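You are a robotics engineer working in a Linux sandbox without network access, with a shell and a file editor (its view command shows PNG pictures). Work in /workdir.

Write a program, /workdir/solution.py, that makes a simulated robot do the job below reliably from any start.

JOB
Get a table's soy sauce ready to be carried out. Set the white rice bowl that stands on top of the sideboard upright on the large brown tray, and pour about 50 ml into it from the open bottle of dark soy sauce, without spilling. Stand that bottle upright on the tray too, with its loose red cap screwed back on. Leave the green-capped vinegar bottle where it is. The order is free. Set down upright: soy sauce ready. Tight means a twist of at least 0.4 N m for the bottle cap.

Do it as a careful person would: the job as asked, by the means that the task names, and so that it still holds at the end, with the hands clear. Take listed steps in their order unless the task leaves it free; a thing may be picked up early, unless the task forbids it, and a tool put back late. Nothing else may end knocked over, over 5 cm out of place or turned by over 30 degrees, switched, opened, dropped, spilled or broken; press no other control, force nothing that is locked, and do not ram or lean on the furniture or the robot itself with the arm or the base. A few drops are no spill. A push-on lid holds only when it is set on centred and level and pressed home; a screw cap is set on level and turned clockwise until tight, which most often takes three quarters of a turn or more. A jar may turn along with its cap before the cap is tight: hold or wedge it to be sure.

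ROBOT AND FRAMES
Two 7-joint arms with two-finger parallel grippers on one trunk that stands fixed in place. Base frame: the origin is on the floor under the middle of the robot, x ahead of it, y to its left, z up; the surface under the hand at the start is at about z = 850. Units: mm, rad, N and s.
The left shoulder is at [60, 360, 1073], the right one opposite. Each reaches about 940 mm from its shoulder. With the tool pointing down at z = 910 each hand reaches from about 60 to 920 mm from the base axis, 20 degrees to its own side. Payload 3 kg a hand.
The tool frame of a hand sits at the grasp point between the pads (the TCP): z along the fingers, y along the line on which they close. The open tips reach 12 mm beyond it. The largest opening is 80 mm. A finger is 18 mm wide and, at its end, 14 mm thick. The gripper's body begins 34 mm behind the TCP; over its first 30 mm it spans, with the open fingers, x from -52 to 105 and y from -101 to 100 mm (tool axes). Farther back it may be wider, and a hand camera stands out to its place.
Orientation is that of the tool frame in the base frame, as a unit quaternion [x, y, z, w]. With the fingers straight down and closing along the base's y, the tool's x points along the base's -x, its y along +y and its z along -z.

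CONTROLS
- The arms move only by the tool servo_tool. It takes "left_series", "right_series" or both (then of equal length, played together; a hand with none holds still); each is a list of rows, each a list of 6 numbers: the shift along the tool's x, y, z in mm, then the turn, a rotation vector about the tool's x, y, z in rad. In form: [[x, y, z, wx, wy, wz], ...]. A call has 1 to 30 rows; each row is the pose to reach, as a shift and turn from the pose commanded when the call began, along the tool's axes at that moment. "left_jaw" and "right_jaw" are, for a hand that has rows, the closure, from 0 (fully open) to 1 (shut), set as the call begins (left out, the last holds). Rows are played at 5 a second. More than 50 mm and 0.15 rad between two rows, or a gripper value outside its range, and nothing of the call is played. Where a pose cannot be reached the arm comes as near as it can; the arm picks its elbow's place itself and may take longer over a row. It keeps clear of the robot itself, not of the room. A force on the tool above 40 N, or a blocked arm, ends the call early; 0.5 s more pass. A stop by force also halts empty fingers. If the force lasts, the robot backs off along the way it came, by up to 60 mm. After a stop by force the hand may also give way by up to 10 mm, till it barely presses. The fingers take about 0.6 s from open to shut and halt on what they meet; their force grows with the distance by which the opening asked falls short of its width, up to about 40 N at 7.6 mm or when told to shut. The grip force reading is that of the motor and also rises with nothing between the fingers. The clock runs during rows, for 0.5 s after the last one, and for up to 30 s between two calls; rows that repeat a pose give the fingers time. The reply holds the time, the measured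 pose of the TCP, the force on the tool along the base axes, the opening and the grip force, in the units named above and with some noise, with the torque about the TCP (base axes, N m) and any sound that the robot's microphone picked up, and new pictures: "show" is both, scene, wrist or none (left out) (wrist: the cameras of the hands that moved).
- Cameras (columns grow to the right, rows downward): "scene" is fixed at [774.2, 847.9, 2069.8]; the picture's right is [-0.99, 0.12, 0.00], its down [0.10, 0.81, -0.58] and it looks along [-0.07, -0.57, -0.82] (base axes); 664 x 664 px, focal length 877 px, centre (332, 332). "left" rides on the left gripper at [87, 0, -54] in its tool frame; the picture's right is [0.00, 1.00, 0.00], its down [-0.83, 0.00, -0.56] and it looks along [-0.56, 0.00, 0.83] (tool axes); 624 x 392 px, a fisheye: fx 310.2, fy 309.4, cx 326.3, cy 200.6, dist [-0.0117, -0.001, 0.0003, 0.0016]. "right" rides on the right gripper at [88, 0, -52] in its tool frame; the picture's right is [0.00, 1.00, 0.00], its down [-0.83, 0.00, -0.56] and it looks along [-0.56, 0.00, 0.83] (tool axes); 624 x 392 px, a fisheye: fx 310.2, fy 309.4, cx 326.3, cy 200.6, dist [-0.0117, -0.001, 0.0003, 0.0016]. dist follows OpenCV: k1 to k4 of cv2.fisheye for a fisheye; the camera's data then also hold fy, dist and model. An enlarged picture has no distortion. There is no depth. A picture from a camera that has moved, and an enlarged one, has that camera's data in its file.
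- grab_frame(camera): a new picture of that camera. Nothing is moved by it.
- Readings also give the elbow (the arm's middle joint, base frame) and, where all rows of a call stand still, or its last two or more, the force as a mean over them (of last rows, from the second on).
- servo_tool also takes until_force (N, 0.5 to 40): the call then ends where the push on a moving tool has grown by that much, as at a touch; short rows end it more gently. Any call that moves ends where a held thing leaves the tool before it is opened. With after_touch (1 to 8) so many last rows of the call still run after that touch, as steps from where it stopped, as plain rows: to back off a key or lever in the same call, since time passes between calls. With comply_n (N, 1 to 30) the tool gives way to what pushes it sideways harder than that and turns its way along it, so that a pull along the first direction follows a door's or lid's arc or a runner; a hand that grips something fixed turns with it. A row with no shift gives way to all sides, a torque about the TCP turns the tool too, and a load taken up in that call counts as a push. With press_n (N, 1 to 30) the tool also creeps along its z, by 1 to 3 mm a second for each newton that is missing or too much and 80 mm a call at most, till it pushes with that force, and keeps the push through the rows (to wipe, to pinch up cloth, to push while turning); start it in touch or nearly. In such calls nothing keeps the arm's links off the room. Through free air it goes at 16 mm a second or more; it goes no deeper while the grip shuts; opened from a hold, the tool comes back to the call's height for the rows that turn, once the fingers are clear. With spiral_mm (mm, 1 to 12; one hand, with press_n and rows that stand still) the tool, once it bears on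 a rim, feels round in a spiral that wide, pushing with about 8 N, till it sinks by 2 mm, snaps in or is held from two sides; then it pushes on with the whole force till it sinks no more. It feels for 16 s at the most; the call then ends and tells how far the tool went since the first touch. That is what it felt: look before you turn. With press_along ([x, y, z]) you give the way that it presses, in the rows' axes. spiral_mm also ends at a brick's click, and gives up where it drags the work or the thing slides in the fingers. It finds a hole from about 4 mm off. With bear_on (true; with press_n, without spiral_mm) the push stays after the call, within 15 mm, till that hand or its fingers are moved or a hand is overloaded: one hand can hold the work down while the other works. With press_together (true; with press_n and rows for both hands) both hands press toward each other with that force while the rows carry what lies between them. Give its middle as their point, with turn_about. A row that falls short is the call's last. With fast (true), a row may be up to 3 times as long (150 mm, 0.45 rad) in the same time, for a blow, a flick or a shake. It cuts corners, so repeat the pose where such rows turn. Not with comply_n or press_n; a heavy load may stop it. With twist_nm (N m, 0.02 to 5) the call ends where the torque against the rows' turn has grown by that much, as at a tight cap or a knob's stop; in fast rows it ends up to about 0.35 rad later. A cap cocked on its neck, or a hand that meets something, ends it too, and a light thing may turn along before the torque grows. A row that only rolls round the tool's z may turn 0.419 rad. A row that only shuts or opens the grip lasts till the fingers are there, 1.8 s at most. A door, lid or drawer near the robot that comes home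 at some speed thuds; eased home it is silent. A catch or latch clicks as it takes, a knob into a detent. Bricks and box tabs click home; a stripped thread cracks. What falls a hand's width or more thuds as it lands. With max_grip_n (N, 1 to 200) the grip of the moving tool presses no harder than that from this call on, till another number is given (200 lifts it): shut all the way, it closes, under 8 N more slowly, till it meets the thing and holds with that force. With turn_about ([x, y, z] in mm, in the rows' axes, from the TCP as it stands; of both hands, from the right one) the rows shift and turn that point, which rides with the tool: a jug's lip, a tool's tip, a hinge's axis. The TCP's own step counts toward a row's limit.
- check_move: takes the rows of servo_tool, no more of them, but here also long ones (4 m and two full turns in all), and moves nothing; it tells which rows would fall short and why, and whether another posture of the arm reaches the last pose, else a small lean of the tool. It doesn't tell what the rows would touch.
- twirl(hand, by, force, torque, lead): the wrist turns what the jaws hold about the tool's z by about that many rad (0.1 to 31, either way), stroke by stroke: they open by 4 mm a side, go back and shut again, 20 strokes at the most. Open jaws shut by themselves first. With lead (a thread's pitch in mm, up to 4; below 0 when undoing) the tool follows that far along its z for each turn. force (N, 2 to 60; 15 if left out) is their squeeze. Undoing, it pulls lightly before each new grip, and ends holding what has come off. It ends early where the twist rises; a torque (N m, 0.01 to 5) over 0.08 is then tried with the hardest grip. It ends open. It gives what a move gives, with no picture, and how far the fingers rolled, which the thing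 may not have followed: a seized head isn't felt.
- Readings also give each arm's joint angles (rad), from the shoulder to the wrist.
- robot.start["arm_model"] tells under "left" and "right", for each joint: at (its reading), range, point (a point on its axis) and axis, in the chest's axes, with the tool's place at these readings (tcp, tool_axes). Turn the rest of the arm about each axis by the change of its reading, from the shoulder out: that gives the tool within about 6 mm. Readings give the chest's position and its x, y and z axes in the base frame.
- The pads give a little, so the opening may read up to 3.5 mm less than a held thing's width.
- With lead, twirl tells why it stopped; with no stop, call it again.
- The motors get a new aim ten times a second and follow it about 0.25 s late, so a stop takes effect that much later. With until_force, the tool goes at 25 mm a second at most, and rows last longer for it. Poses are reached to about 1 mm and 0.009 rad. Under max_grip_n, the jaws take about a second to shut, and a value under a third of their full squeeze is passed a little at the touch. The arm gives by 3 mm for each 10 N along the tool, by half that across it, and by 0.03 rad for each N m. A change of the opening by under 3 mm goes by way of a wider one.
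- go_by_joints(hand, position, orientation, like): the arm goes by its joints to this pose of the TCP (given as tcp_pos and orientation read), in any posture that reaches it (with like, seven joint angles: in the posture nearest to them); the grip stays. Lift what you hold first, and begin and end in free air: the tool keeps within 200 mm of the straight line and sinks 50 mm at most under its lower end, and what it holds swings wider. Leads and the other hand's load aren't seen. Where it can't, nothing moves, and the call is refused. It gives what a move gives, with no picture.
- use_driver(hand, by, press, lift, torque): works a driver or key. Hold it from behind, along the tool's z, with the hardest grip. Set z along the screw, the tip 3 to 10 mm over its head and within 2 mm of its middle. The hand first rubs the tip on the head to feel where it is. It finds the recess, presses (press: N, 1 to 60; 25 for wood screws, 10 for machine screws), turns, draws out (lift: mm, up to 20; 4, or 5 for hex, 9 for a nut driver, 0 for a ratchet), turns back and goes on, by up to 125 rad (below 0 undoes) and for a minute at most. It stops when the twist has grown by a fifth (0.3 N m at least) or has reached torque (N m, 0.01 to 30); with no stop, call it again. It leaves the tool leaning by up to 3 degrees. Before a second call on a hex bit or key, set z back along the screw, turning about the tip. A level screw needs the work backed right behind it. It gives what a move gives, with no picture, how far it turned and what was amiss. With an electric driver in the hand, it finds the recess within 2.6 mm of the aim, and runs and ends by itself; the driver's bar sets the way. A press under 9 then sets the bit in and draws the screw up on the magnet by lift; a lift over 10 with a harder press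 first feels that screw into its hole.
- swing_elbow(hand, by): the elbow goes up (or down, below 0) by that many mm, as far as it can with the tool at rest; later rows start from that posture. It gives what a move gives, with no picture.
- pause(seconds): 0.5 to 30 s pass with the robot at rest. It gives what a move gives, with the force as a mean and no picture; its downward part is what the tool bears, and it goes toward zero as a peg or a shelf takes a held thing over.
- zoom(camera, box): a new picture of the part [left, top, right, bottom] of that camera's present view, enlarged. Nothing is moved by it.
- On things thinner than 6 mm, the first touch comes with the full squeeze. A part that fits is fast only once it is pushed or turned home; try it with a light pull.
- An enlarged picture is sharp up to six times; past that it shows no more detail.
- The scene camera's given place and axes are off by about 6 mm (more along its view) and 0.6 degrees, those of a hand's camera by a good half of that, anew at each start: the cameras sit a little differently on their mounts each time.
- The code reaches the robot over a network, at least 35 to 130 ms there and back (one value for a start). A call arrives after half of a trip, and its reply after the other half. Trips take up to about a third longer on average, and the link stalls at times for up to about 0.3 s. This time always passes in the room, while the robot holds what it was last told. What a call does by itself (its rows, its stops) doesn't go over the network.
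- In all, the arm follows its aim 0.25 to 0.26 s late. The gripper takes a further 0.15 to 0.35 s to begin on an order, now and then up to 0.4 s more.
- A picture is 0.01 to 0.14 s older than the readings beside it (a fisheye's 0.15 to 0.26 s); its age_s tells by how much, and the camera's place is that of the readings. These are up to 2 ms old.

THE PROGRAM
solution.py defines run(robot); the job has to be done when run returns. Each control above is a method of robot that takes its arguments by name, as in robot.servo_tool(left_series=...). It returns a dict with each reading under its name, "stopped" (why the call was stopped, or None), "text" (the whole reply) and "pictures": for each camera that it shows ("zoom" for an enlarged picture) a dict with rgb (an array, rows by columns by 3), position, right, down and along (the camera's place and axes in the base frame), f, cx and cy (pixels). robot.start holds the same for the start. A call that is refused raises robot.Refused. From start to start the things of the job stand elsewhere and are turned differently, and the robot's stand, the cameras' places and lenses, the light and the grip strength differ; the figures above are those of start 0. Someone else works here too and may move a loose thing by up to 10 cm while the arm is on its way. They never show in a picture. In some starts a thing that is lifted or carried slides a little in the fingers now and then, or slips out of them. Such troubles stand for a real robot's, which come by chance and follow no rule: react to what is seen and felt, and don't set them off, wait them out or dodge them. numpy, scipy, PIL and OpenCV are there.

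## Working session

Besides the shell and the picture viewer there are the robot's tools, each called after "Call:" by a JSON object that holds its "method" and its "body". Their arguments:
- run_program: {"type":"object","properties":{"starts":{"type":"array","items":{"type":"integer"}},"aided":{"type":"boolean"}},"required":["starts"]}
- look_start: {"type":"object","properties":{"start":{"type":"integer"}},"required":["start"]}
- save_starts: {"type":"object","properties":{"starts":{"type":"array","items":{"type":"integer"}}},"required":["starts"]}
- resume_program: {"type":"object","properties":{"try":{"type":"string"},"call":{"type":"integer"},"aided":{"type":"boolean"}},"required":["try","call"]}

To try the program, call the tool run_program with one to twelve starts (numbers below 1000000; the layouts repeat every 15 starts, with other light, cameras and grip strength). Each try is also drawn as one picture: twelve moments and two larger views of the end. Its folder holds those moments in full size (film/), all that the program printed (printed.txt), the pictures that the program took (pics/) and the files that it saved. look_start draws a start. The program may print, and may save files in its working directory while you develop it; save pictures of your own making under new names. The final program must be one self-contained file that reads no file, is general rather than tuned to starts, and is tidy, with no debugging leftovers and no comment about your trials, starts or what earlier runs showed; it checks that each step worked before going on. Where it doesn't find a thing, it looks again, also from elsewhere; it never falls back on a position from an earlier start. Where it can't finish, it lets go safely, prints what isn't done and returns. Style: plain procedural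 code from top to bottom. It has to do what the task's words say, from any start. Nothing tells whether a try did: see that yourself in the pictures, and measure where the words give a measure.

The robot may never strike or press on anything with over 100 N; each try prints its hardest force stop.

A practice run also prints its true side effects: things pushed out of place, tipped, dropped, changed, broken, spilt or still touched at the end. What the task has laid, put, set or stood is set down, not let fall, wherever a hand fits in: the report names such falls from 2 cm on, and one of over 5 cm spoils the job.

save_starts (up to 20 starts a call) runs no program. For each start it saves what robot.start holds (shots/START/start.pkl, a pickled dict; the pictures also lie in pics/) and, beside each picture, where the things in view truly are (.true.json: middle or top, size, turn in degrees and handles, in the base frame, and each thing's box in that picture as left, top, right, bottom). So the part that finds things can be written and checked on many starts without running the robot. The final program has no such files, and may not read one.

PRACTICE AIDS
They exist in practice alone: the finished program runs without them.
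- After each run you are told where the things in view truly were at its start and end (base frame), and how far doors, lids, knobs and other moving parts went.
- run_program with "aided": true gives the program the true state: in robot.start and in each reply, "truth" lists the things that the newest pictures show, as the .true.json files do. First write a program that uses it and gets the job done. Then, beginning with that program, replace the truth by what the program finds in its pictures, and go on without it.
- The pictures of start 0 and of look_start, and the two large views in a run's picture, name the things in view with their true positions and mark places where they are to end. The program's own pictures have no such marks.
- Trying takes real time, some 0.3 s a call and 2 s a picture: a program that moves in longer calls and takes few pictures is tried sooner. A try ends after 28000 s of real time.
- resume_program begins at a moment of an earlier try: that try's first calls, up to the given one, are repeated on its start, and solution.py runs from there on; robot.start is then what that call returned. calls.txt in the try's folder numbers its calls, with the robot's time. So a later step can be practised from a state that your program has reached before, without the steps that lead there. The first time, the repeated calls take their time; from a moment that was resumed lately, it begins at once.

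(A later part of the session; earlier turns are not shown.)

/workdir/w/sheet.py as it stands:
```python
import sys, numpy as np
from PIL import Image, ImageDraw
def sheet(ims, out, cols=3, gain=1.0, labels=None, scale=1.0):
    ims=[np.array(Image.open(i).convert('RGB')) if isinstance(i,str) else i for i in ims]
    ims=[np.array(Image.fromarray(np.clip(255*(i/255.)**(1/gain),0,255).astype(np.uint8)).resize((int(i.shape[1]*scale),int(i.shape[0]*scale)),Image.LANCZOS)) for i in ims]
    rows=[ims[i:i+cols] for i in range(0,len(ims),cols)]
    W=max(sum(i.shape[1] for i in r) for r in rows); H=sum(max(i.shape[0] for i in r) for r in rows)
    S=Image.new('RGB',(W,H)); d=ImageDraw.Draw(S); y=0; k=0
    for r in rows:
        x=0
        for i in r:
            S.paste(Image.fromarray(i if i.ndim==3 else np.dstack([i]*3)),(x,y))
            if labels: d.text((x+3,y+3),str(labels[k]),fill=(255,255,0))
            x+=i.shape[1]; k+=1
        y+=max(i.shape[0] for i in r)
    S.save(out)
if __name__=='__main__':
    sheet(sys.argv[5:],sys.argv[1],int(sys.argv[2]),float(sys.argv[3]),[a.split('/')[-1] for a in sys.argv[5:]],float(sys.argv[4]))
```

Call:
{"method": "run_program", "body": {"starts": [0,1,2,3,4,5,6,7], "aided": true}}

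```text
start 0: the program ran to its end; ended at 13 s after 12 calls; force stops 0; side effects: none; picture: runs/012_start0/film.png
truly, at the start (base frame, mm): rice bowl middle [599.0, -185.0, 879.0], turned 113.0 degrees; tray top [793.0, 290.0, 854.0], turned 15.0 degrees; soy sauce bottle middle [774.0, -15.0, 916.0], turned 146.0 degrees; cooking pot lid middle [821.0, -470.0, 1065.0], turned -90.0 degrees; electric cooking pot heat dial middle [691.0, -470.0, 902.0], turned to 210.0 degrees (shut 210.0, open 0.0); bottle cap middle [915.0, -230.0, 978.0], turned 90.0 degrees; electric cooking pot middle [821.0, -470.0, 945.0], turned -90.0 degrees
truly, at the end (base frame, mm): rice bowl middle [599.0, -185.0, 879.0], turned 113.0 degrees; tray top [793.0, 290.0, 854.0], turned 15.0 degrees; soy sauce bottle middle [774.0, -15.0, 916.0], turned 146.0 degrees
truly, parts that move: electric cooking pot heat dial turns from 210 (shut) to 0 (open) degrees: 210 at the start, 210 to 210 on the way, 210 at the end
37.84882187843323 12.9

start 1: the program ran to its end; ended at 14 s after 12 calls; force stops 0; side effects: none; picture: runs/012_start1/film.png
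truly, at the start (base frame, mm): rice bowl middle [579.0, -394.0, 879.0], turned 81.0 degrees; tray top [702.0, 242.0, 854.0], turned 95.0 degrees; soy sauce bottle middle [734.0, -139.0, 916.0], turned -81.0 degrees; bottle cap middle [736.0, -280.0, 978.0], turned 90.0 degrees; canteen tray middle [702.0, 242.0, 861.0], turned 95.0 degrees; cooking pot lid middle [771.0, -520.0, 1065.0], turned -90.0 degrees; vinegar bottle middle [736.0, -280.0, 916.0], turned 90.0 degrees; bottle cap middle [656.0, -160.0, 858.0], turned 90.0 degrees; electric cooking pot heat dial middle [641.0, -520.0, 902.0], turned to 210.0 degrees (shut 210.0, open 0.0)
truly, at the end (base frame, mm): rice bowl middle [579.0, -394.0, 879.0], turned 81.0 degrees; tray top [702.0, 242.0, 854.0], turned 95.0 degrees; soy sauce bottle middle [734.0, -139.0, 916.0], turned -81.0 degrees; bottle cap middle [736.0, -280.0, 978.0], turned 90.0 degrees; bottle cap middle [656.0, -160.0, 858.0], turned 90.0 degrees; vinegar bottle middle [736.0, -280.0, 916.0], turned 90.0 degrees
truly, parts that move: electric cooking pot heat dial turns from 210 (shut) to 0 (open) degrees: 210 at the start, 210 to 210 on the way, 210 at the end
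43.19768929481506 13.3

start 2: the program ran to its end; ended at 14 s after 12 calls; force stops 0; side effects: none; picture: runs/012_start2/film.png
truly, at the start (base frame, mm): rice bowl middle [545.0, -153.0, 879.0], turned -95.0 degrees; tray top [712.0, 381.0, 854.0], turned 79.0 degrees; soy sauce bottle middle [552.0, 20.0, 916.0], turned -44.0 degrees; cooking pot lid middle [771.0, -470.0, 1065.0], turned -90.0 degrees; bottle cap middle [858.0, -230.0, 978.0], turned 90.0 degrees; electric cooking pot heat dial middle [641.0, -470.0, 902.0], turned to 210.0 degrees (shut 210.0, open 0.0); electric cooking pot middle [771.0, -470.0, 945.0], turned -90.0 degrees; vinegar bottle middle [858.0, -230.0, 916.0], turned 90.0 degrees; bottle cap middle [778.0, -110.0, 858.0], turned 90.0 degrees; lid middle [878.0, -80.0, 957.0], turned -95.0 degrees; electric cooking pot plug middle [988.0, -310.0, 1020.0], turned -90.0 degrees; tea tin middle [878.0, -80.0, 906.0], turned -95.0 degrees; canteen tray middle [712.0, 381.0, 861.0], turned 79.0 degrees; electric cooking pot cord middle [934.0, -356.0, 883.0]
truly, at the end (base frame, mm): rice bowl middle [545.0, -153.0, 879.0], turned -95.0 degrees; tray top [712.0, 381.0, 854.0], turned 79.0 degrees; soy sauce bottle middle [552.0, 20.0, 916.0], turned -44.0 degrees
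truly, parts that move: electric cooking pot heat dial turns from 210 (shut) to 0 (open) degrees: 210 at the start, 210 to 210 on the way, 210 at the end
37.942920207977295 13.3

start 3: the program ran to its end; ended at 14 s after 12 calls; force stops 0; side effects: none; picture: runs/012_start3/film.png
truly, at the start (base frame, mm): rice bowl middle [673.0, -221.0, 879.0], turned 153.0 degrees; tray top [766.0, 232.0, 854.0], turned 1.0 degrees; soy sauce bottle middle [646.0, 10.0, 916.0], turned 46.0 degrees; cooking pot lid middle [821.0, -470.0, 1065.0], turned -90.0 degrees; electric cooking pot heat dial middle [691.0, -470.0, 902.0], turned to 210.0 degrees (shut 210.0, open 0.0); bottle cap middle [893.0, -230.0, 978.0], turned 90.0 degrees; canteen tray middle [766.0, 232.0, 861.0], turned 1.0 degrees; electric cooking pot middle [821.0, -470.0, 945.0], turned -90.0 degrees
truly, at the end (base frame, mm): rice bowl middle [673.0, -221.0, 879.0], turned 153.0 degrees; tray top [766.0, 232.0, 854.0], turned 1.0 degrees; soy sauce bottle middle [646.0, 10.0, 916.0], turned 46.0 degrees
truly, parts that move: electric cooking pot heat dial turns from 210 (shut) to 0 (open) degrees: 210 at the start, 210 to 210 on the way, 210 at the end
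46.24459385871887 13.6

start 4: the program ran to its end; ended at 14 s after 12 calls; force stops 0; side effects: none; picture: runs/012_start4/film.png
truly, at the start (base frame, mm): rice bowl middle [627.0, -227.0, 879.0], turned -151.0 degrees; tray top [745.0, 370.0, 854.0], turned -146.0 degrees; soy sauce bottle middle [820.0, -19.0, 916.0], turned 163.0 degrees; bottle cap middle [813.0, -230.0, 978.0], turned 90.0 degrees; cooking pot lid middle [821.0, -470.0, 1065.0], turned -90.0 degrees; vinegar bottle middle [813.0, -230.0, 916.0], turned 90.0 degrees; bottle cap middle [733.0, -110.0, 858.0], turned 90.0 degrees; electric cooking pot heat dial middle [691.0, -470.0, 902.0], turned to 210.0 degrees (shut 210.0, open 0.0)
truly, at the end (base frame, mm): rice bowl middle [627.0, -227.0, 879.0], turned -151.0 degrees; tray top [745.0, 370.0, 854.0], turned -146.0 degrees; soy sauce bottle middle [820.0, -19.0, 916.0], turned 163.0 degrees; bottle cap middle [813.0, -230.0, 978.0], turned 90.0 degrees
truly, parts that move: electric cooking pot heat dial turns from 210 (shut) to 0 (open) degrees: 210 at the start, 210 to 210 on the way, 210 at the end
37.00605845451355 13.6

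start 5: the program ran to its end; ended at 13 s after 12 calls; force stops 0; side effects: none; picture: runs/012_start5/film.png
truly, at the start (base frame, mm): rice bowl middle [526.0, -68.0, 879.0], turned -163.0 degrees; tray top [665.0, 437.0, 854.0], turned -81.0 degrees; soy sauce bottle middle [751.0, 147.0, 916.0], turned 95.0 degrees; bottle cap middle [750.0, -143.0, 978.0], turned 90.0 degrees; vinegar bottle middle [750.0, -143.0, 916.0], turned 90.0 degrees; cooking pot lid middle [721.0, -420.0, 1065.0], turned -90.0 degrees; lid middle [828.0, -30.0, 957.0], turned -95.0 degrees; bottle cap middle [670.0, -23.0, 858.0], turned 90.0 degrees; electric cooking pot plug middle [938.0, -260.0, 1020.0], turned -90.0 degrees; electric cooking pot heat dial middle [591.0, -420.0, 902.0], turned to 210.0 degrees (shut 210.0, open 0.0); tea tin middle [828.0, -30.0, 906.0], turned -95.0 degrees; electric cooking pot middle [721.0, -420.0, 945.0], turned -90.0 degrees; electric cooking pot cord middle [884.0, -306.0, 883.0]
truly, at the end (base frame, mm): rice bowl middle [526.0, -68.0, 879.0], turned -163.0 degrees; tray top [665.0, 437.0, 854.0], turned -81.0 degrees; soy sauce bottle middle [751.0, 147.0, 916.0], turned 95.0 degrees; bottle cap middle [750.0, -143.0, 978.0], turned 90.0 degrees; cooking pot lid middle [721.0, -420.0, 1065.0], turned -90.0 degrees; vinegar bottle middle [750.0, -143.0, 916.0], turned 90.0 degrees; canteen tray middle [665.0, 437.0, 861.0], turned -81.0 degrees
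truly, parts that move: electric cooking pot heat dial turns from 210 (shut) to 0 (open) degrees: 210 at the start, 210 to 210 on the way, 210 at the end
43.19279932975769 13.0

start 6: the program ran to its end; ended at 15 s after 12 calls; force stops 0; side effects: none; picture: runs/012_start6/film.png
truly, at the start (base frame, mm): rice bowl middle [519.0, -293.0, 879.0], turned 154.0 degrees; tray top [716.0, 347.0, 854.0], turned 100.0 degrees; soy sauce bottle middle [601.0, -60.0, 916.0], turned -61.0 degrees; bottle cap middle [718.0, -280.0, 978.0], turned 90.0 degrees; vinegar bottle middle [718.0, -280.0, 916.0], turned 90.0 degrees; bottle cap middle [638.0, -160.0, 858.0], turned 90.0 degrees; lid middle [828.0, -130.0, 957.0], turned -95.0 degrees; cooking pot lid middle [721.0, -520.0, 1065.0], turned -90.0 degrees; tea tin middle [828.0, -130.0, 906.0], turned -95.0 degrees; canteen tray middle [716.0, 347.0, 861.0], turned 100.0 degrees; electric cooking pot plug middle [938.0, -360.0, 1020.0], turned -90.0 degrees; electric cooking pot heat dial middle [591.0, -520.0, 902.0], turned to 210.0 degrees (shut 210.0, open 0.0); electric cooking pot middle [721.0, -520.0, 945.0], turned -90.0 degrees
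truly, at the end (base frame, mm): rice bowl middle [519.0, -293.0, 879.0], turned 154.0 degrees; tray top [716.0, 347.0, 854.0], turned 100.0 degrees; soy sauce bottle middle [601.0, -60.0, 916.0], turned -61.0 degrees; bottle cap middle [718.0, -280.0, 978.0], turned 90.0 degrees; bottle cap middle [638.0, -160.0, 858.0], turned 90.0 degrees; vinegar bottle middle [718.0, -280.0, 916.0], turned 90.0 degrees
truly, parts that move: electric cooking pot heat dial turns from 210 (shut) to 0 (open) degrees: 210 at the start, 210 to 210 on the way, 210 at the end
38.72843265533447 14.5

start 7: the program ran to its end; ended at 14 s after 12 calls; force stops 0; side effects: none; picture: runs/012_start7/film.png
truly, at the start (base frame, mm): rice bowl middle [546.0, -191.0, 879.0], turned 140.0 degrees; tray top [692.0, 358.0, 854.0], turned 112.0 degrees; soy sauce bottle middle [702.0, -36.0, 916.0], turned 141.0 degrees; bottle cap middle [750.0, -249.0, 978.0], turned 90.0 degrees; vinegar bottle middle [750.0, -249.0, 916.0], turned 90.0 degrees; bottle cap middle [670.0, -129.0, 858.0], turned 90.0 degrees; cooking pot lid middle [721.0, -520.0, 1065.0], turned -90.0 degrees; electric cooking pot heat dial middle [591.0, -520.0, 902.0], turned to 210.0 degrees (shut 210.0, open 0.0); lid middle [828.0, -130.0, 957.0], turned -95.0 degrees; electric cooking pot middle [721.0, -520.0, 945.0], turned -90.0 degrees; tea tin middle [828.0, -130.0, 906.0], turned -95.0 degrees; canteen tray middle [692.0, 358.0, 861.0], turned 112.0 degrees
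truly, at the end (base frame, mm): rice bowl middle [546.0, -191.0, 879.0], turned 140.0 degrees; tray top [692.0, 358.0, 854.0], turned 112.0 degrees; soy sauce bottle middle [702.0, -36.0, 916.0], turned 141.0 degrees; bottle cap middle [750.0, -249.0, 978.0], turned 90.0 degrees; bottle cap middle [670.0, -129.0, 858.0], turned 90.0 degrees; vinegar bottle middle [750.0, -249.0, 916.0], turned 90.0 degrees
truly, parts that move: electric cooking pot heat dial turns from 210 (shut) to 0 (open) degrees: 210 at the start, 210 to 210 on the way, 210 at the end
45.32609796524048 13.8
```

```bash
cd /workdir; ls runs
```

```text
002_start2
003_start8
004_start2
005_start2
006_start2
007_start2
008_start17
008_start2
009_start2
012_start0
012_start1
012_start2
012_start3
012_start4
012_start5
012_start6
012_start7
```

Call:
{"method": "run_program", "body": {"starts": [8,9,10,11,12,13,14], "aided": true}}

```text
start 8: the program ran to its end; ended at 14 s after 12 calls; force stops 0; side effects: none; picture: runs/013_start8/film.png
truly, at the start (base frame, mm): rice bowl middle [743.0, -74.0, 879.0], turned 89.0 degrees; tray top [744.0, 350.0, 854.0], turned 75.0 degrees; soy sauce bottle middle [593.0, -117.0, 916.0], turned 144.0 degrees; cooking pot lid middle [821.0, -470.0, 1065.0], turned -90.0 degrees; bottle cap middle [850.0, -280.0, 978.0], turned 90.0 degrees; electric cooking pot heat dial middle [691.0, -470.0, 902.0], turned to 210.0 degrees (shut 210.0, open 0.0); vinegar bottle middle [850.0, -280.0, 916.0], turned 90.0 degrees; canteen tray middle [744.0, 350.0, 861.0], turned 75.0 degrees; bottle cap middle [770.0, -160.0, 858.0], turned 90.0 degrees; electric cooking pot middle [821.0, -470.0, 945.0], turned -90.0 degrees
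truly, at the end (base frame, mm): rice bowl middle [743.0, -74.0, 879.0], turned 89.0 degrees; tray top [744.0, 350.0, 854.0], turned 75.0 degrees; soy sauce bottle middle [593.0, -117.0, 916.0], turned 144.0 degrees
truly, parts that move: electric cooking pot heat dial turns from 210 (shut) to 0 (open) degrees: 210 at the start, 210 to 210 on the way, 210 at the end
27.293400287628174 13.3

start 9: the program ran to its end; ended at 14 s after 12 calls; force stops 0; side effects: none; picture: runs/013_start9/film.png
truly, at the start (base frame, mm): rice bowl middle [776.0, -176.0, 879.0], turned -84.0 degrees; tray top [763.0, 246.0, 854.0], turned -176.0 degrees; soy sauce bottle middle [689.0, -31.0, 916.0], turned -84.0 degrees; cooking pot lid middle [771.0, -420.0, 1065.0], turned -90.0 degrees; electric cooking pot heat dial middle [641.0, -420.0, 902.0], turned to 210.0 degrees (shut 210.0, open 0.0); electric cooking pot middle [771.0, -420.0, 945.0], turned -90.0 degrees; bottle cap middle [874.0, -180.0, 978.0], turned 90.0 degrees; vinegar bottle middle [874.0, -180.0, 916.0], turned 90.0 degrees; electric cooking pot plug middle [988.0, -260.0, 1020.0], turned -90.0 degrees; bottle cap middle [794.0, -60.0, 858.0], turned 90.0 degrees; canteen tray middle [763.0, 246.0, 861.0], turned -176.0 degrees; lid middle [878.0, -30.0, 957.0], turned -95.0 degrees
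truly, at the end (base frame, mm): rice bowl middle [776.0, -176.0, 879.0], turned -84.0 degrees; tray top [763.0, 246.0, 854.0], turned -176.0 degrees; soy sauce bottle middle [689.0, -31.0, 916.0], turned -84.0 degrees; cooking pot lid middle [771.0, -420.0, 1065.0], turned -90.0 degrees
truly, parts that move: electric cooking pot heat dial turns from 210 (shut) to 0 (open) degrees: 210 at the start, 210 to 210 on the way, 210 at the end
29.347988605499268 13.6

start 10: the program ran to its end; ended at 14 s after 12 calls; force stops 0; side effects: none; picture: runs/013_start10/film.png
truly, at the start (base frame, mm): rice bowl middle [507.0, -152.0, 879.0], turned -146.0 degrees; tray top [708.0, 389.0, 854.0], turned 104.0 degrees; soy sauce bottle middle [490.0, 28.0, 916.0], turned -119.0 degrees; bottle cap middle [750.0, -201.0, 978.0], turned 90.0 degrees; canteen tray middle [708.0, 389.0, 861.0], turned 104.0 degrees; vinegar bottle middle [750.0, -201.0, 916.0], turned 90.0 degrees; bottle cap middle [670.0, -81.0, 858.0], turned 90.0 degrees; cooking pot lid middle [721.0, -470.0, 1065.0], turned -90.0 degrees; electric cooking pot heat dial middle [591.0, -470.0, 902.0], turned to 210.0 degrees (shut 210.0, open 0.0); lid middle [828.0, -80.0, 957.0], turned -95.0 degrees; electric cooking pot middle [721.0, -470.0, 945.0], turned -90.0 degrees
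truly, at the end (base frame, mm): rice bowl middle [507.0, -152.0, 879.0], turned -146.0 degrees; tray top [708.0, 389.0, 854.0], turned 104.0 degrees; soy sauce bottle middle [490.0, 28.0, 916.0], turned -119.0 degrees; bottle cap middle [750.0, -201.0, 978.0], turned 90.0 degrees; cooking pot lid middle [721.0, -470.0, 1065.0], turned -90.0 degrees; vinegar bottle middle [750.0, -201.0, 916.0], turned 90.0 degrees
truly, parts that move: electric cooking pot heat dial turns from 210 (shut) to 0 (open) degrees: 210 at the start, 210 to 210 on the way, 210 at the end
27.19856333732605 13.5

start 11: the program ran to its end; ended at 15 s after 12 calls; force stops 0; side effects: none; picture: runs/013_start11/film.png
truly, at the start (base frame, mm): rice bowl middle [546.0, -241.0, 879.0], turned 75.0 degrees; tray top [815.0, 333.0, 854.0], turned -94.0 degrees; soy sauce bottle middle [545.0, 120.0, 916.0], turned 163.0 degrees; canteen tray middle [815.0, 333.0, 861.0], turned -94.0 degrees; cooking pot lid middle [771.0, -470.0, 1065.0], turned -90.0 degrees; bottle cap middle [876.0, -230.0, 978.0], turned 90.0 degrees; lid middle [878.0, -80.0, 957.0], turned -95.0 degrees
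truly, at the end (base frame, mm): rice bowl middle [546.0, -241.0, 879.0], turned 75.0 degrees; tray top [815.0, 333.0, 854.0], turned -94.0 degrees; soy sauce bottle middle [545.0, 120.0, 916.0], turned 163.0 degrees
truly, parts that move: electric cooking pot heat dial turns from 210 (shut) to 0 (open) degrees: 210 at the start, 210 to 210 on the way, 210 at the end
27.13321089744568 14.4

start 12: the program ran to its end; ended at 13 s after 12 calls; force stops 0; side effects: none; picture: runs/013_start12/film.png
truly, at the start (base frame, mm): rice bowl middle [666.0, -242.0, 879.0], turned 135.0 degrees; tray top [668.0, 331.0, 854.0], turned 10.0 degrees; soy sauce bottle middle [645.0, -85.0, 916.0], turned 176.0 degrees; cooking pot lid middle [771.0, -520.0, 1065.0], turned -90.0 degrees; bottle cap middle [800.0, -232.0, 978.0], turned 90.0 degrees; canteen tray middle [668.0, 331.0, 861.0], turned 10.0 degrees; electric cooking pot heat dial middle [641.0, -520.0, 902.0], turned to 210.0 degrees (shut 210.0, open 0.0); vinegar bottle middle [800.0, -232.0, 916.0], turned 90.0 degrees; electric cooking pot middle [771.0, -520.0, 945.0], turned -90.0 degrees; electric cooking pot plug middle [988.0, -360.0, 1020.0], turned -90.0 degrees; lid middle [878.0, -130.0, 957.0], turned -95.0 degrees
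truly, at the end (base frame, mm): rice bowl middle [666.0, -242.0, 879.0], turned 135.0 degrees; tray top [668.0, 331.0, 854.0], turned 10.0 degrees; soy sauce bottle middle [645.0, -85.0, 916.0], turned 176.0 degrees; bottle cap middle [800.0, -232.0, 978.0], turned 90.0 degrees
truly, parts that move: electric cooking pot heat dial turns from 210 (shut) to 0 (open) degrees: 210 at the start, 210 to 210 on the way, 210 at the end
28.674256563186646 13.1

start 13: the program ran to its end; ended at 14 s after 12 calls; force stops 0; side effects: none; picture: runs/013_start13/film.png
truly, at the start (base frame, mm): rice bowl middle [546.0, -256.0, 879.0], turned -94.0 degrees; tray top [738.0, 316.0, 854.0], turned 148.0 degrees; soy sauce bottle middle [767.0, -88.0, 916.0], turned -96.0 degrees; bottle cap middle [765.0, -230.0, 978.0], turned 90.0 degrees; vinegar bottle middle [765.0, -230.0, 916.0], turned 90.0 degrees; bottle cap middle [685.0, -110.0, 858.0], turned 90.0 degrees; cooking pot lid middle [771.0, -470.0, 1065.0], turned -90.0 degrees; electric cooking pot heat dial middle [641.0, -470.0, 902.0], turned to 210.0 degrees (shut 210.0, open 0.0); lid middle [878.0, -80.0, 957.0], turned -95.0 degrees; electric cooking pot middle [771.0, -470.0, 945.0], turned -90.0 degrees; tea tin middle [878.0, -80.0, 906.0], turned -95.0 degrees; electric cooking pot plug middle [988.0, -310.0, 1020.0], turned -90.0 degrees; canteen tray middle [738.0, 316.0, 861.0], turned 148.0 degrees
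truly, at the end (base frame, mm): rice bowl middle [546.0, -256.0, 879.0], turned -94.0 degrees; tray top [738.0, 316.0, 854.0], turned 148.0 degrees; soy sauce bottle middle [767.0, -88.0, 916.0], turned -96.0 degrees; bottle cap middle [765.0, -230.0, 978.0], turned 90.0 degrees
truly, parts that move: electric cooking pot heat dial turns from 210 (shut) to 0 (open) degrees: 210 at the start, 210 to 210 on the way, 210 at the end
24.788155794143677 13.7

start 14: the program ran to its end; ended at 13 s after 12 calls; force stops 0; side effects: none; picture: runs/013_start14/film.png
truly, at the start (base frame, mm): rice bowl middle [682.0, -231.0, 879.0], turned 17.0 degrees; tray top [757.0, 260.0, 854.0], turned -90.0 degrees; soy sauce bottle middle [532.0, 126.0, 916.0], turned 45.0 degrees; bottle cap middle [829.0, -230.0, 978.0], turned 90.0 degrees; cooking pot lid middle [771.0, -470.0, 1065.0], turned -90.0 degrees; electric cooking pot heat dial middle [641.0, -470.0, 902.0], turned to 210.0 degrees (shut 210.0, open 0.0); vinegar bottle middle [829.0, -230.0, 916.0], turned 90.0 degrees; bottle cap middle [749.0, -110.0, 858.0], turned 90.0 degrees
truly, at the end (base frame, mm): rice bowl middle [682.0, -231.0, 879.0], turned 17.0 degrees; tray top [757.0, 260.0, 854.0], turned -90.0 degrees; soy sauce bottle middle [532.0, 126.0, 916.0], turned 45.0 degrees; bottle cap middle [829.0, -230.0, 978.0], turned 90.0 degrees
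truly, parts that move: electric cooking pot heat dial turns from 210 (shut) to 0 (open) degrees: 210 at the start, 210 to 210 on the way, 210 at the end
29.430067539215088 13.2
```

```bash
cd /workdir; cat > w/v1.py <<'EOF'
import pickle,glob,sys
sys.path.insert(0,'w'); from sheet import sheet
ims=[]
for s in (0,5,8):
    S=pickle.load(open(glob.glob(f'runs/01[23]_start{s}/saved.pkl')[0],'rb'))
    ims+=[S['L1']['pictures']['left']['rgb'],S['L2']['pictures']['left']['rgb'],S['R1']['pictures']['right']['rgb']]
sheet(ims,'w/v.png',3,1.0)
EOF
python3 w/v1.py; ls runs | tail -8
```

```text
012_start7
013_start10
013_start11
013_start12
013_start13
013_start14
013_start8
013_start9
```

View /workdir/w/v.png

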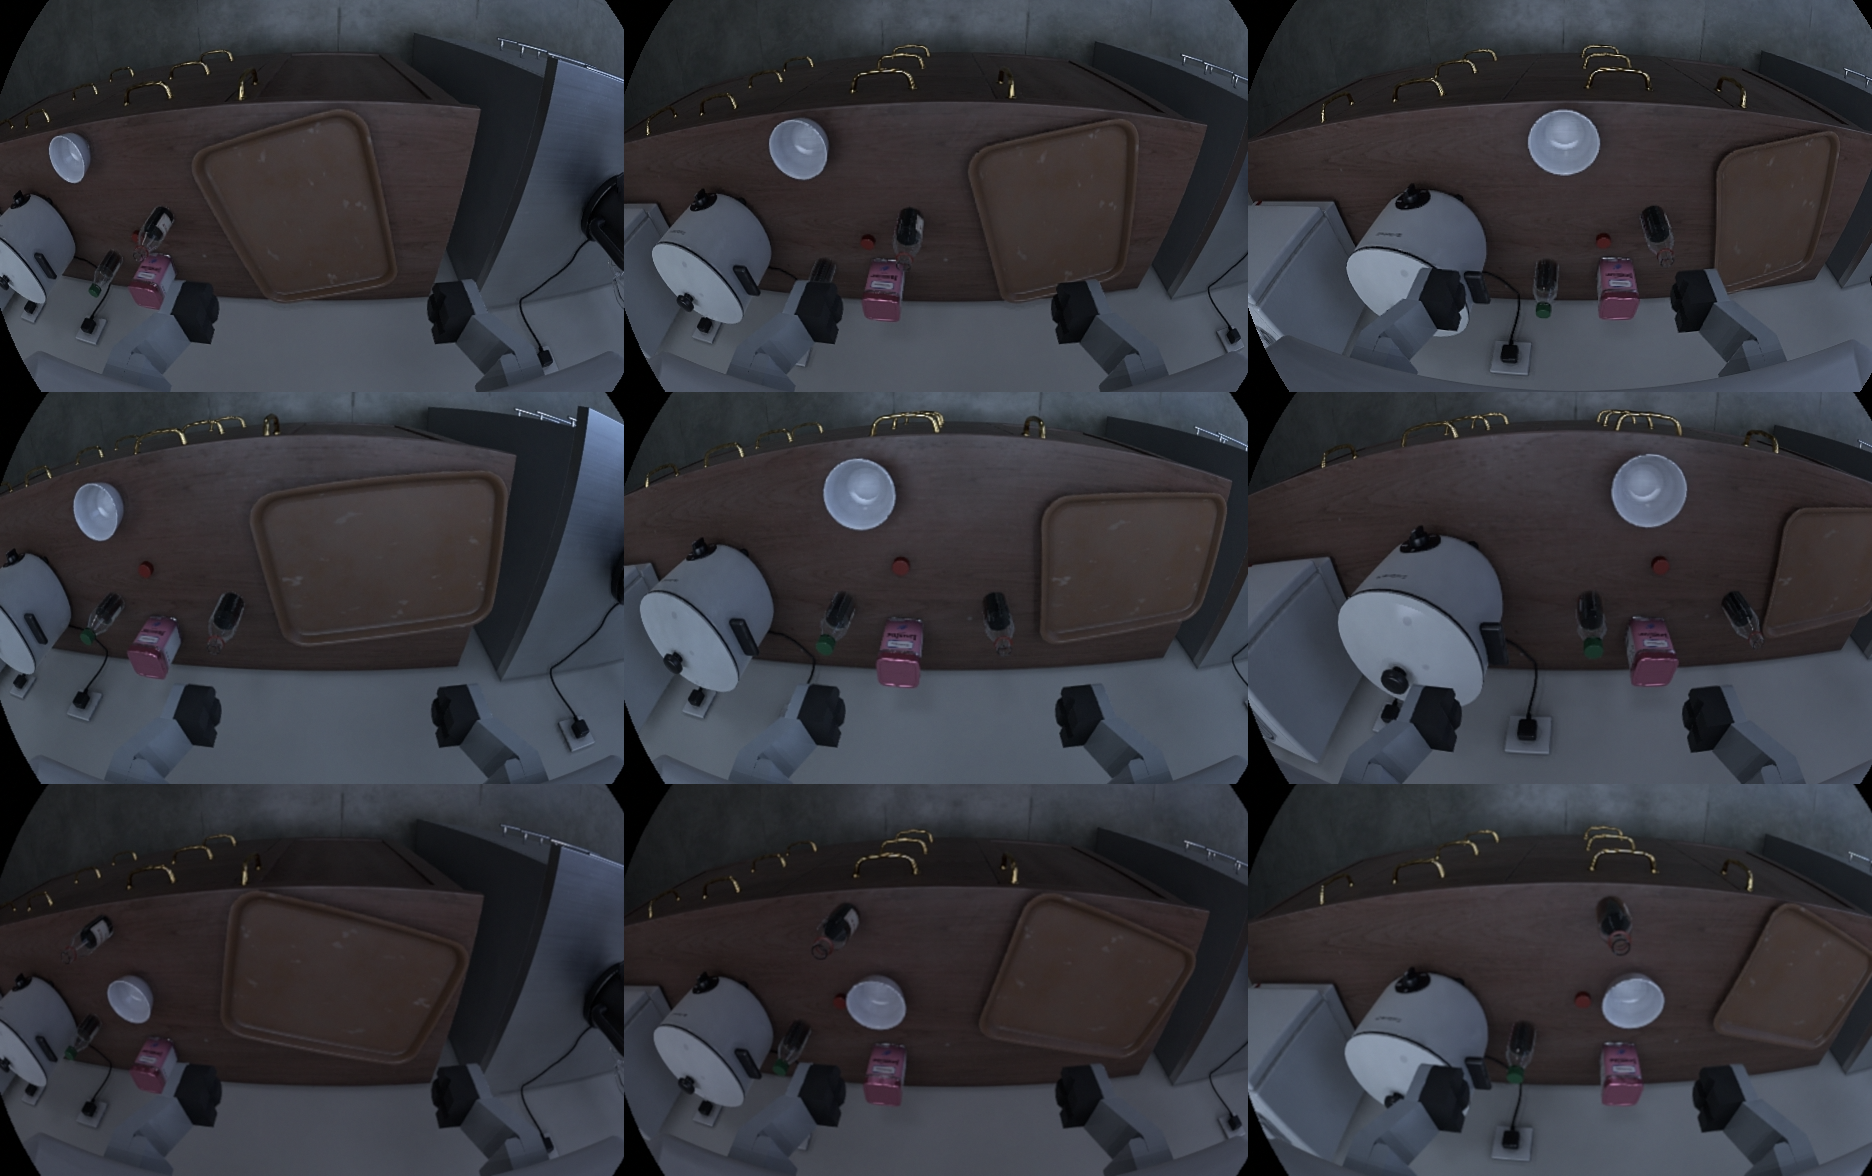

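```bash
cd /workdir; cat > w/v2.py <<'EOF'
import pickle,glob,sys,numpy as np,cv2
sys.path.insert(0,'w'); from sheet import sheet
def project(c,P):
    q=(P-c['position'])@np.array([c['right'],c['down'],c['along']]).T
    r=np.hypot(q[...,0],q[...,1])+1e-9
    if c.get('model')=='fisheye':
        t=np.arctan2(r,q[...,2]); k=c['dist']; s=t*(1+k[0]*t**2+k[1]*t**4+k[2]*t**6+k[3]*t**8)/r
    else: s=1/np.maximum(q[...,2],1e-3)
    return np.stack([c['cx']+c['f']*s*q[...,0],c['cy']+c.get('fy',c['f'])*s*q[...,1]],-1)
X,Y=np.meshgrid(np.arange(400,1100,2.),np.arange(-700,760,2.),indexing='ij')
def rect(c,im,z):
    uv=project(c,np.dstack([X,Y,np.full_like(X,z)])).astype(np.float32)
    return cv2.remap(im,uv[...,0],uv[...,1],cv2.INTER_LINEAR)
if __name__=='__main__':
  ims=[]
  for s in (0,5,8,11):
    S=pickle.load(open(glob.glob(f'runs/01[23]_start{s}/saved.pkl')[0],'rb'))
    c=S['L1']['pictures']['left']
    L=np.log(cv2.GaussianBlur(c['rgb'].astype(np.float32),(0,0),0.7)+4)
    F=np.dstack([L[...,0]-L[...,1],L[...,2]-L[...,1],L.mean(2)])
    r=rect(c,F,860); med=np.median(r[90:270,200:500].reshape(-1,3),0); r=r-med; print(med)
    ims+=[np.clip(128+r[...,2]*160,0,255).astype(np.uint8),np.clip(128+r[...,0]*400,0,255).astype(np.uint8),np.clip(128+r[...,1]*600,0,255).astype(np.uint8)]
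  sheet(ims,'w/v.png',3,1.0,scale=0.88)
EOF
python3 w/v2.py
```

```text
[0.15669756 0.00617487 3.9069319 ]
[0.12662432 0.03036883 3.8193398 ]
[0.19655275 0.01923439 3.6829848 ]
[0.1307979  0.04099099 3.8163557 ]
```

View /workdir/w/v.png

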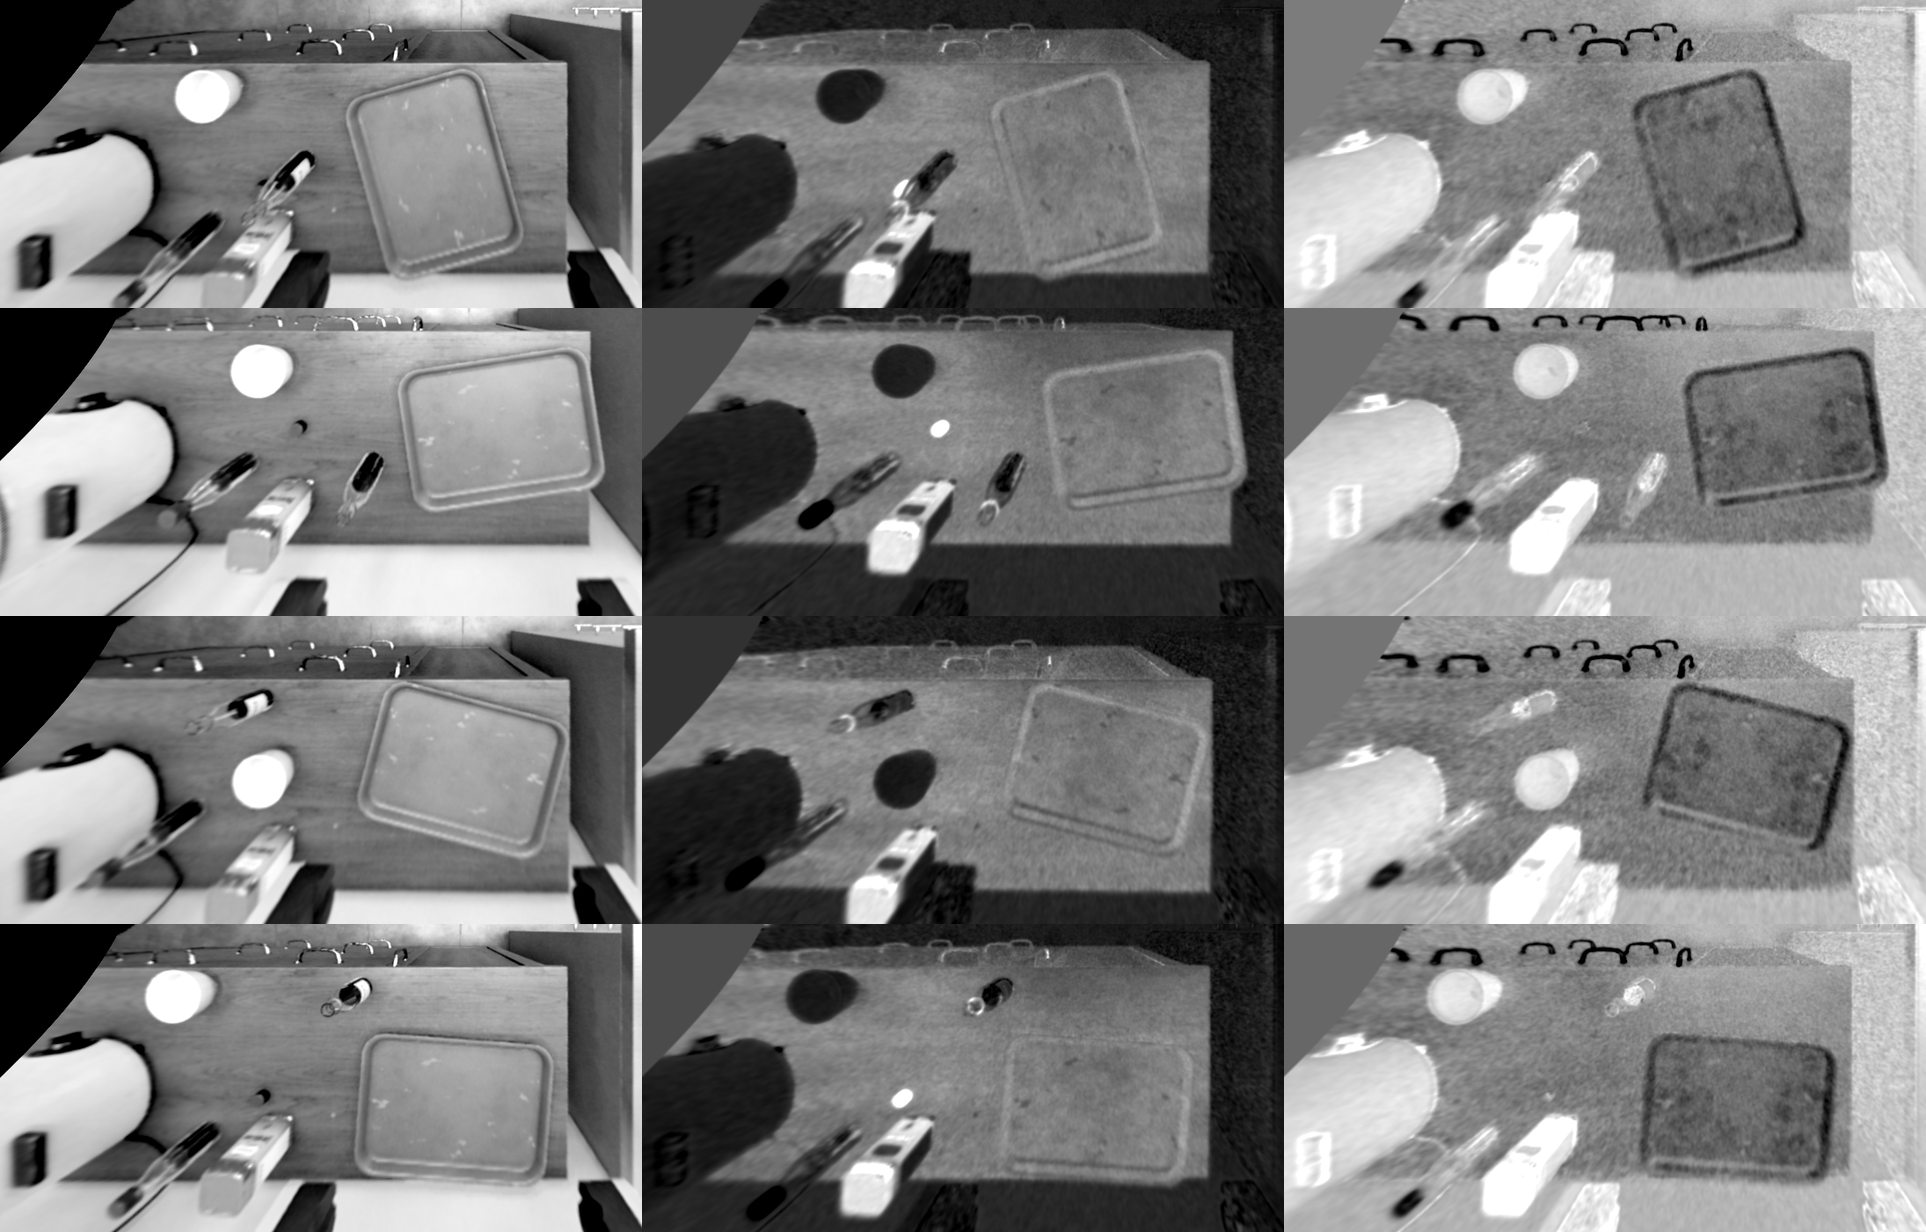

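```bash
cd /workdir; ls runs/006_start2/pics/*.png | tr '\n' ' '; ls runs/007_start2/pics/*.png | tr '\n' ' '; python3 w/sheet.py w/v.png 3 1.3 1.0 $(ls runs/006_start2/pics/*left.png | tail -12)
```

```text
runs/006_start2/pics/000_left.png runs/006_start2/pics/000_right.png runs/006_start2/pics/000_scene.png runs/006_start2/pics/002_left.png runs/006_start2/pics/004_left.png runs/006_start2/pics/006_left.png runs/006_start2/pics/011_left.png runs/006_start2/pics/017_left.png runs/006_start2/pics/021_left.png runs/006_start2/pics/022_left.png runs/006_start2/pics/024_left.png runs/006_start2/pics/025_left.png runs/006_start2/pics/031_right.png runs/006_start2/pics/031_scene.png runs/006_start2/pics/032_left.png runs/006_start2/pics/034_left.png runs/006_start2/pics/037_zoom.png runs/006_start2/pics/038_left.png runs/006_start2/pics/041_zoom.png runs/006_start2/pics/042_left.png runs/006_start2/pics/045_zoom.png runs/006_start2/pics/046_left.png runs/006_start2/pics/049_zoom.png runs/006_start2/pics/050_left.png runs/006_start2/pics/053_zoom.png runs/006_start2/pics/054_left.png runs/006_start2/pics/057_zoom.png runs/006_start2/pics/058_left.png runs/006_start2/pics/061_zoom.png runs/006_start2/pics/062_left.png runs/006_start2/pics/065_zoom.png runs/007_start2/pics/066_zoom.png runs/007_start2/pics/068_left.png runs/007_start2/pics/073_right.png runs/007_start2/pics/074_zoom.png runs/007_start2/pics/080_left.png runs/007_start2/pics/082_left.png runs/007_start2/pics/084_left.png runs/007_start2/pics/085_left.png runs/007_start2/pics/085_scene.png runs/007_start2/pics/086_right.png runs/007_start2/pics/088_right.png runs/007_start2/pics/089_right.png runs/007_start2/pics/090_right.png runs/007_start2/pics/093_right.png runs/007_start2/pics/093_scene.png runs/007_start2/pics/094_left.png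 runs/007_start2/pics/095_zoom.png runs/007_start2/pics/096_zoom.png 
```

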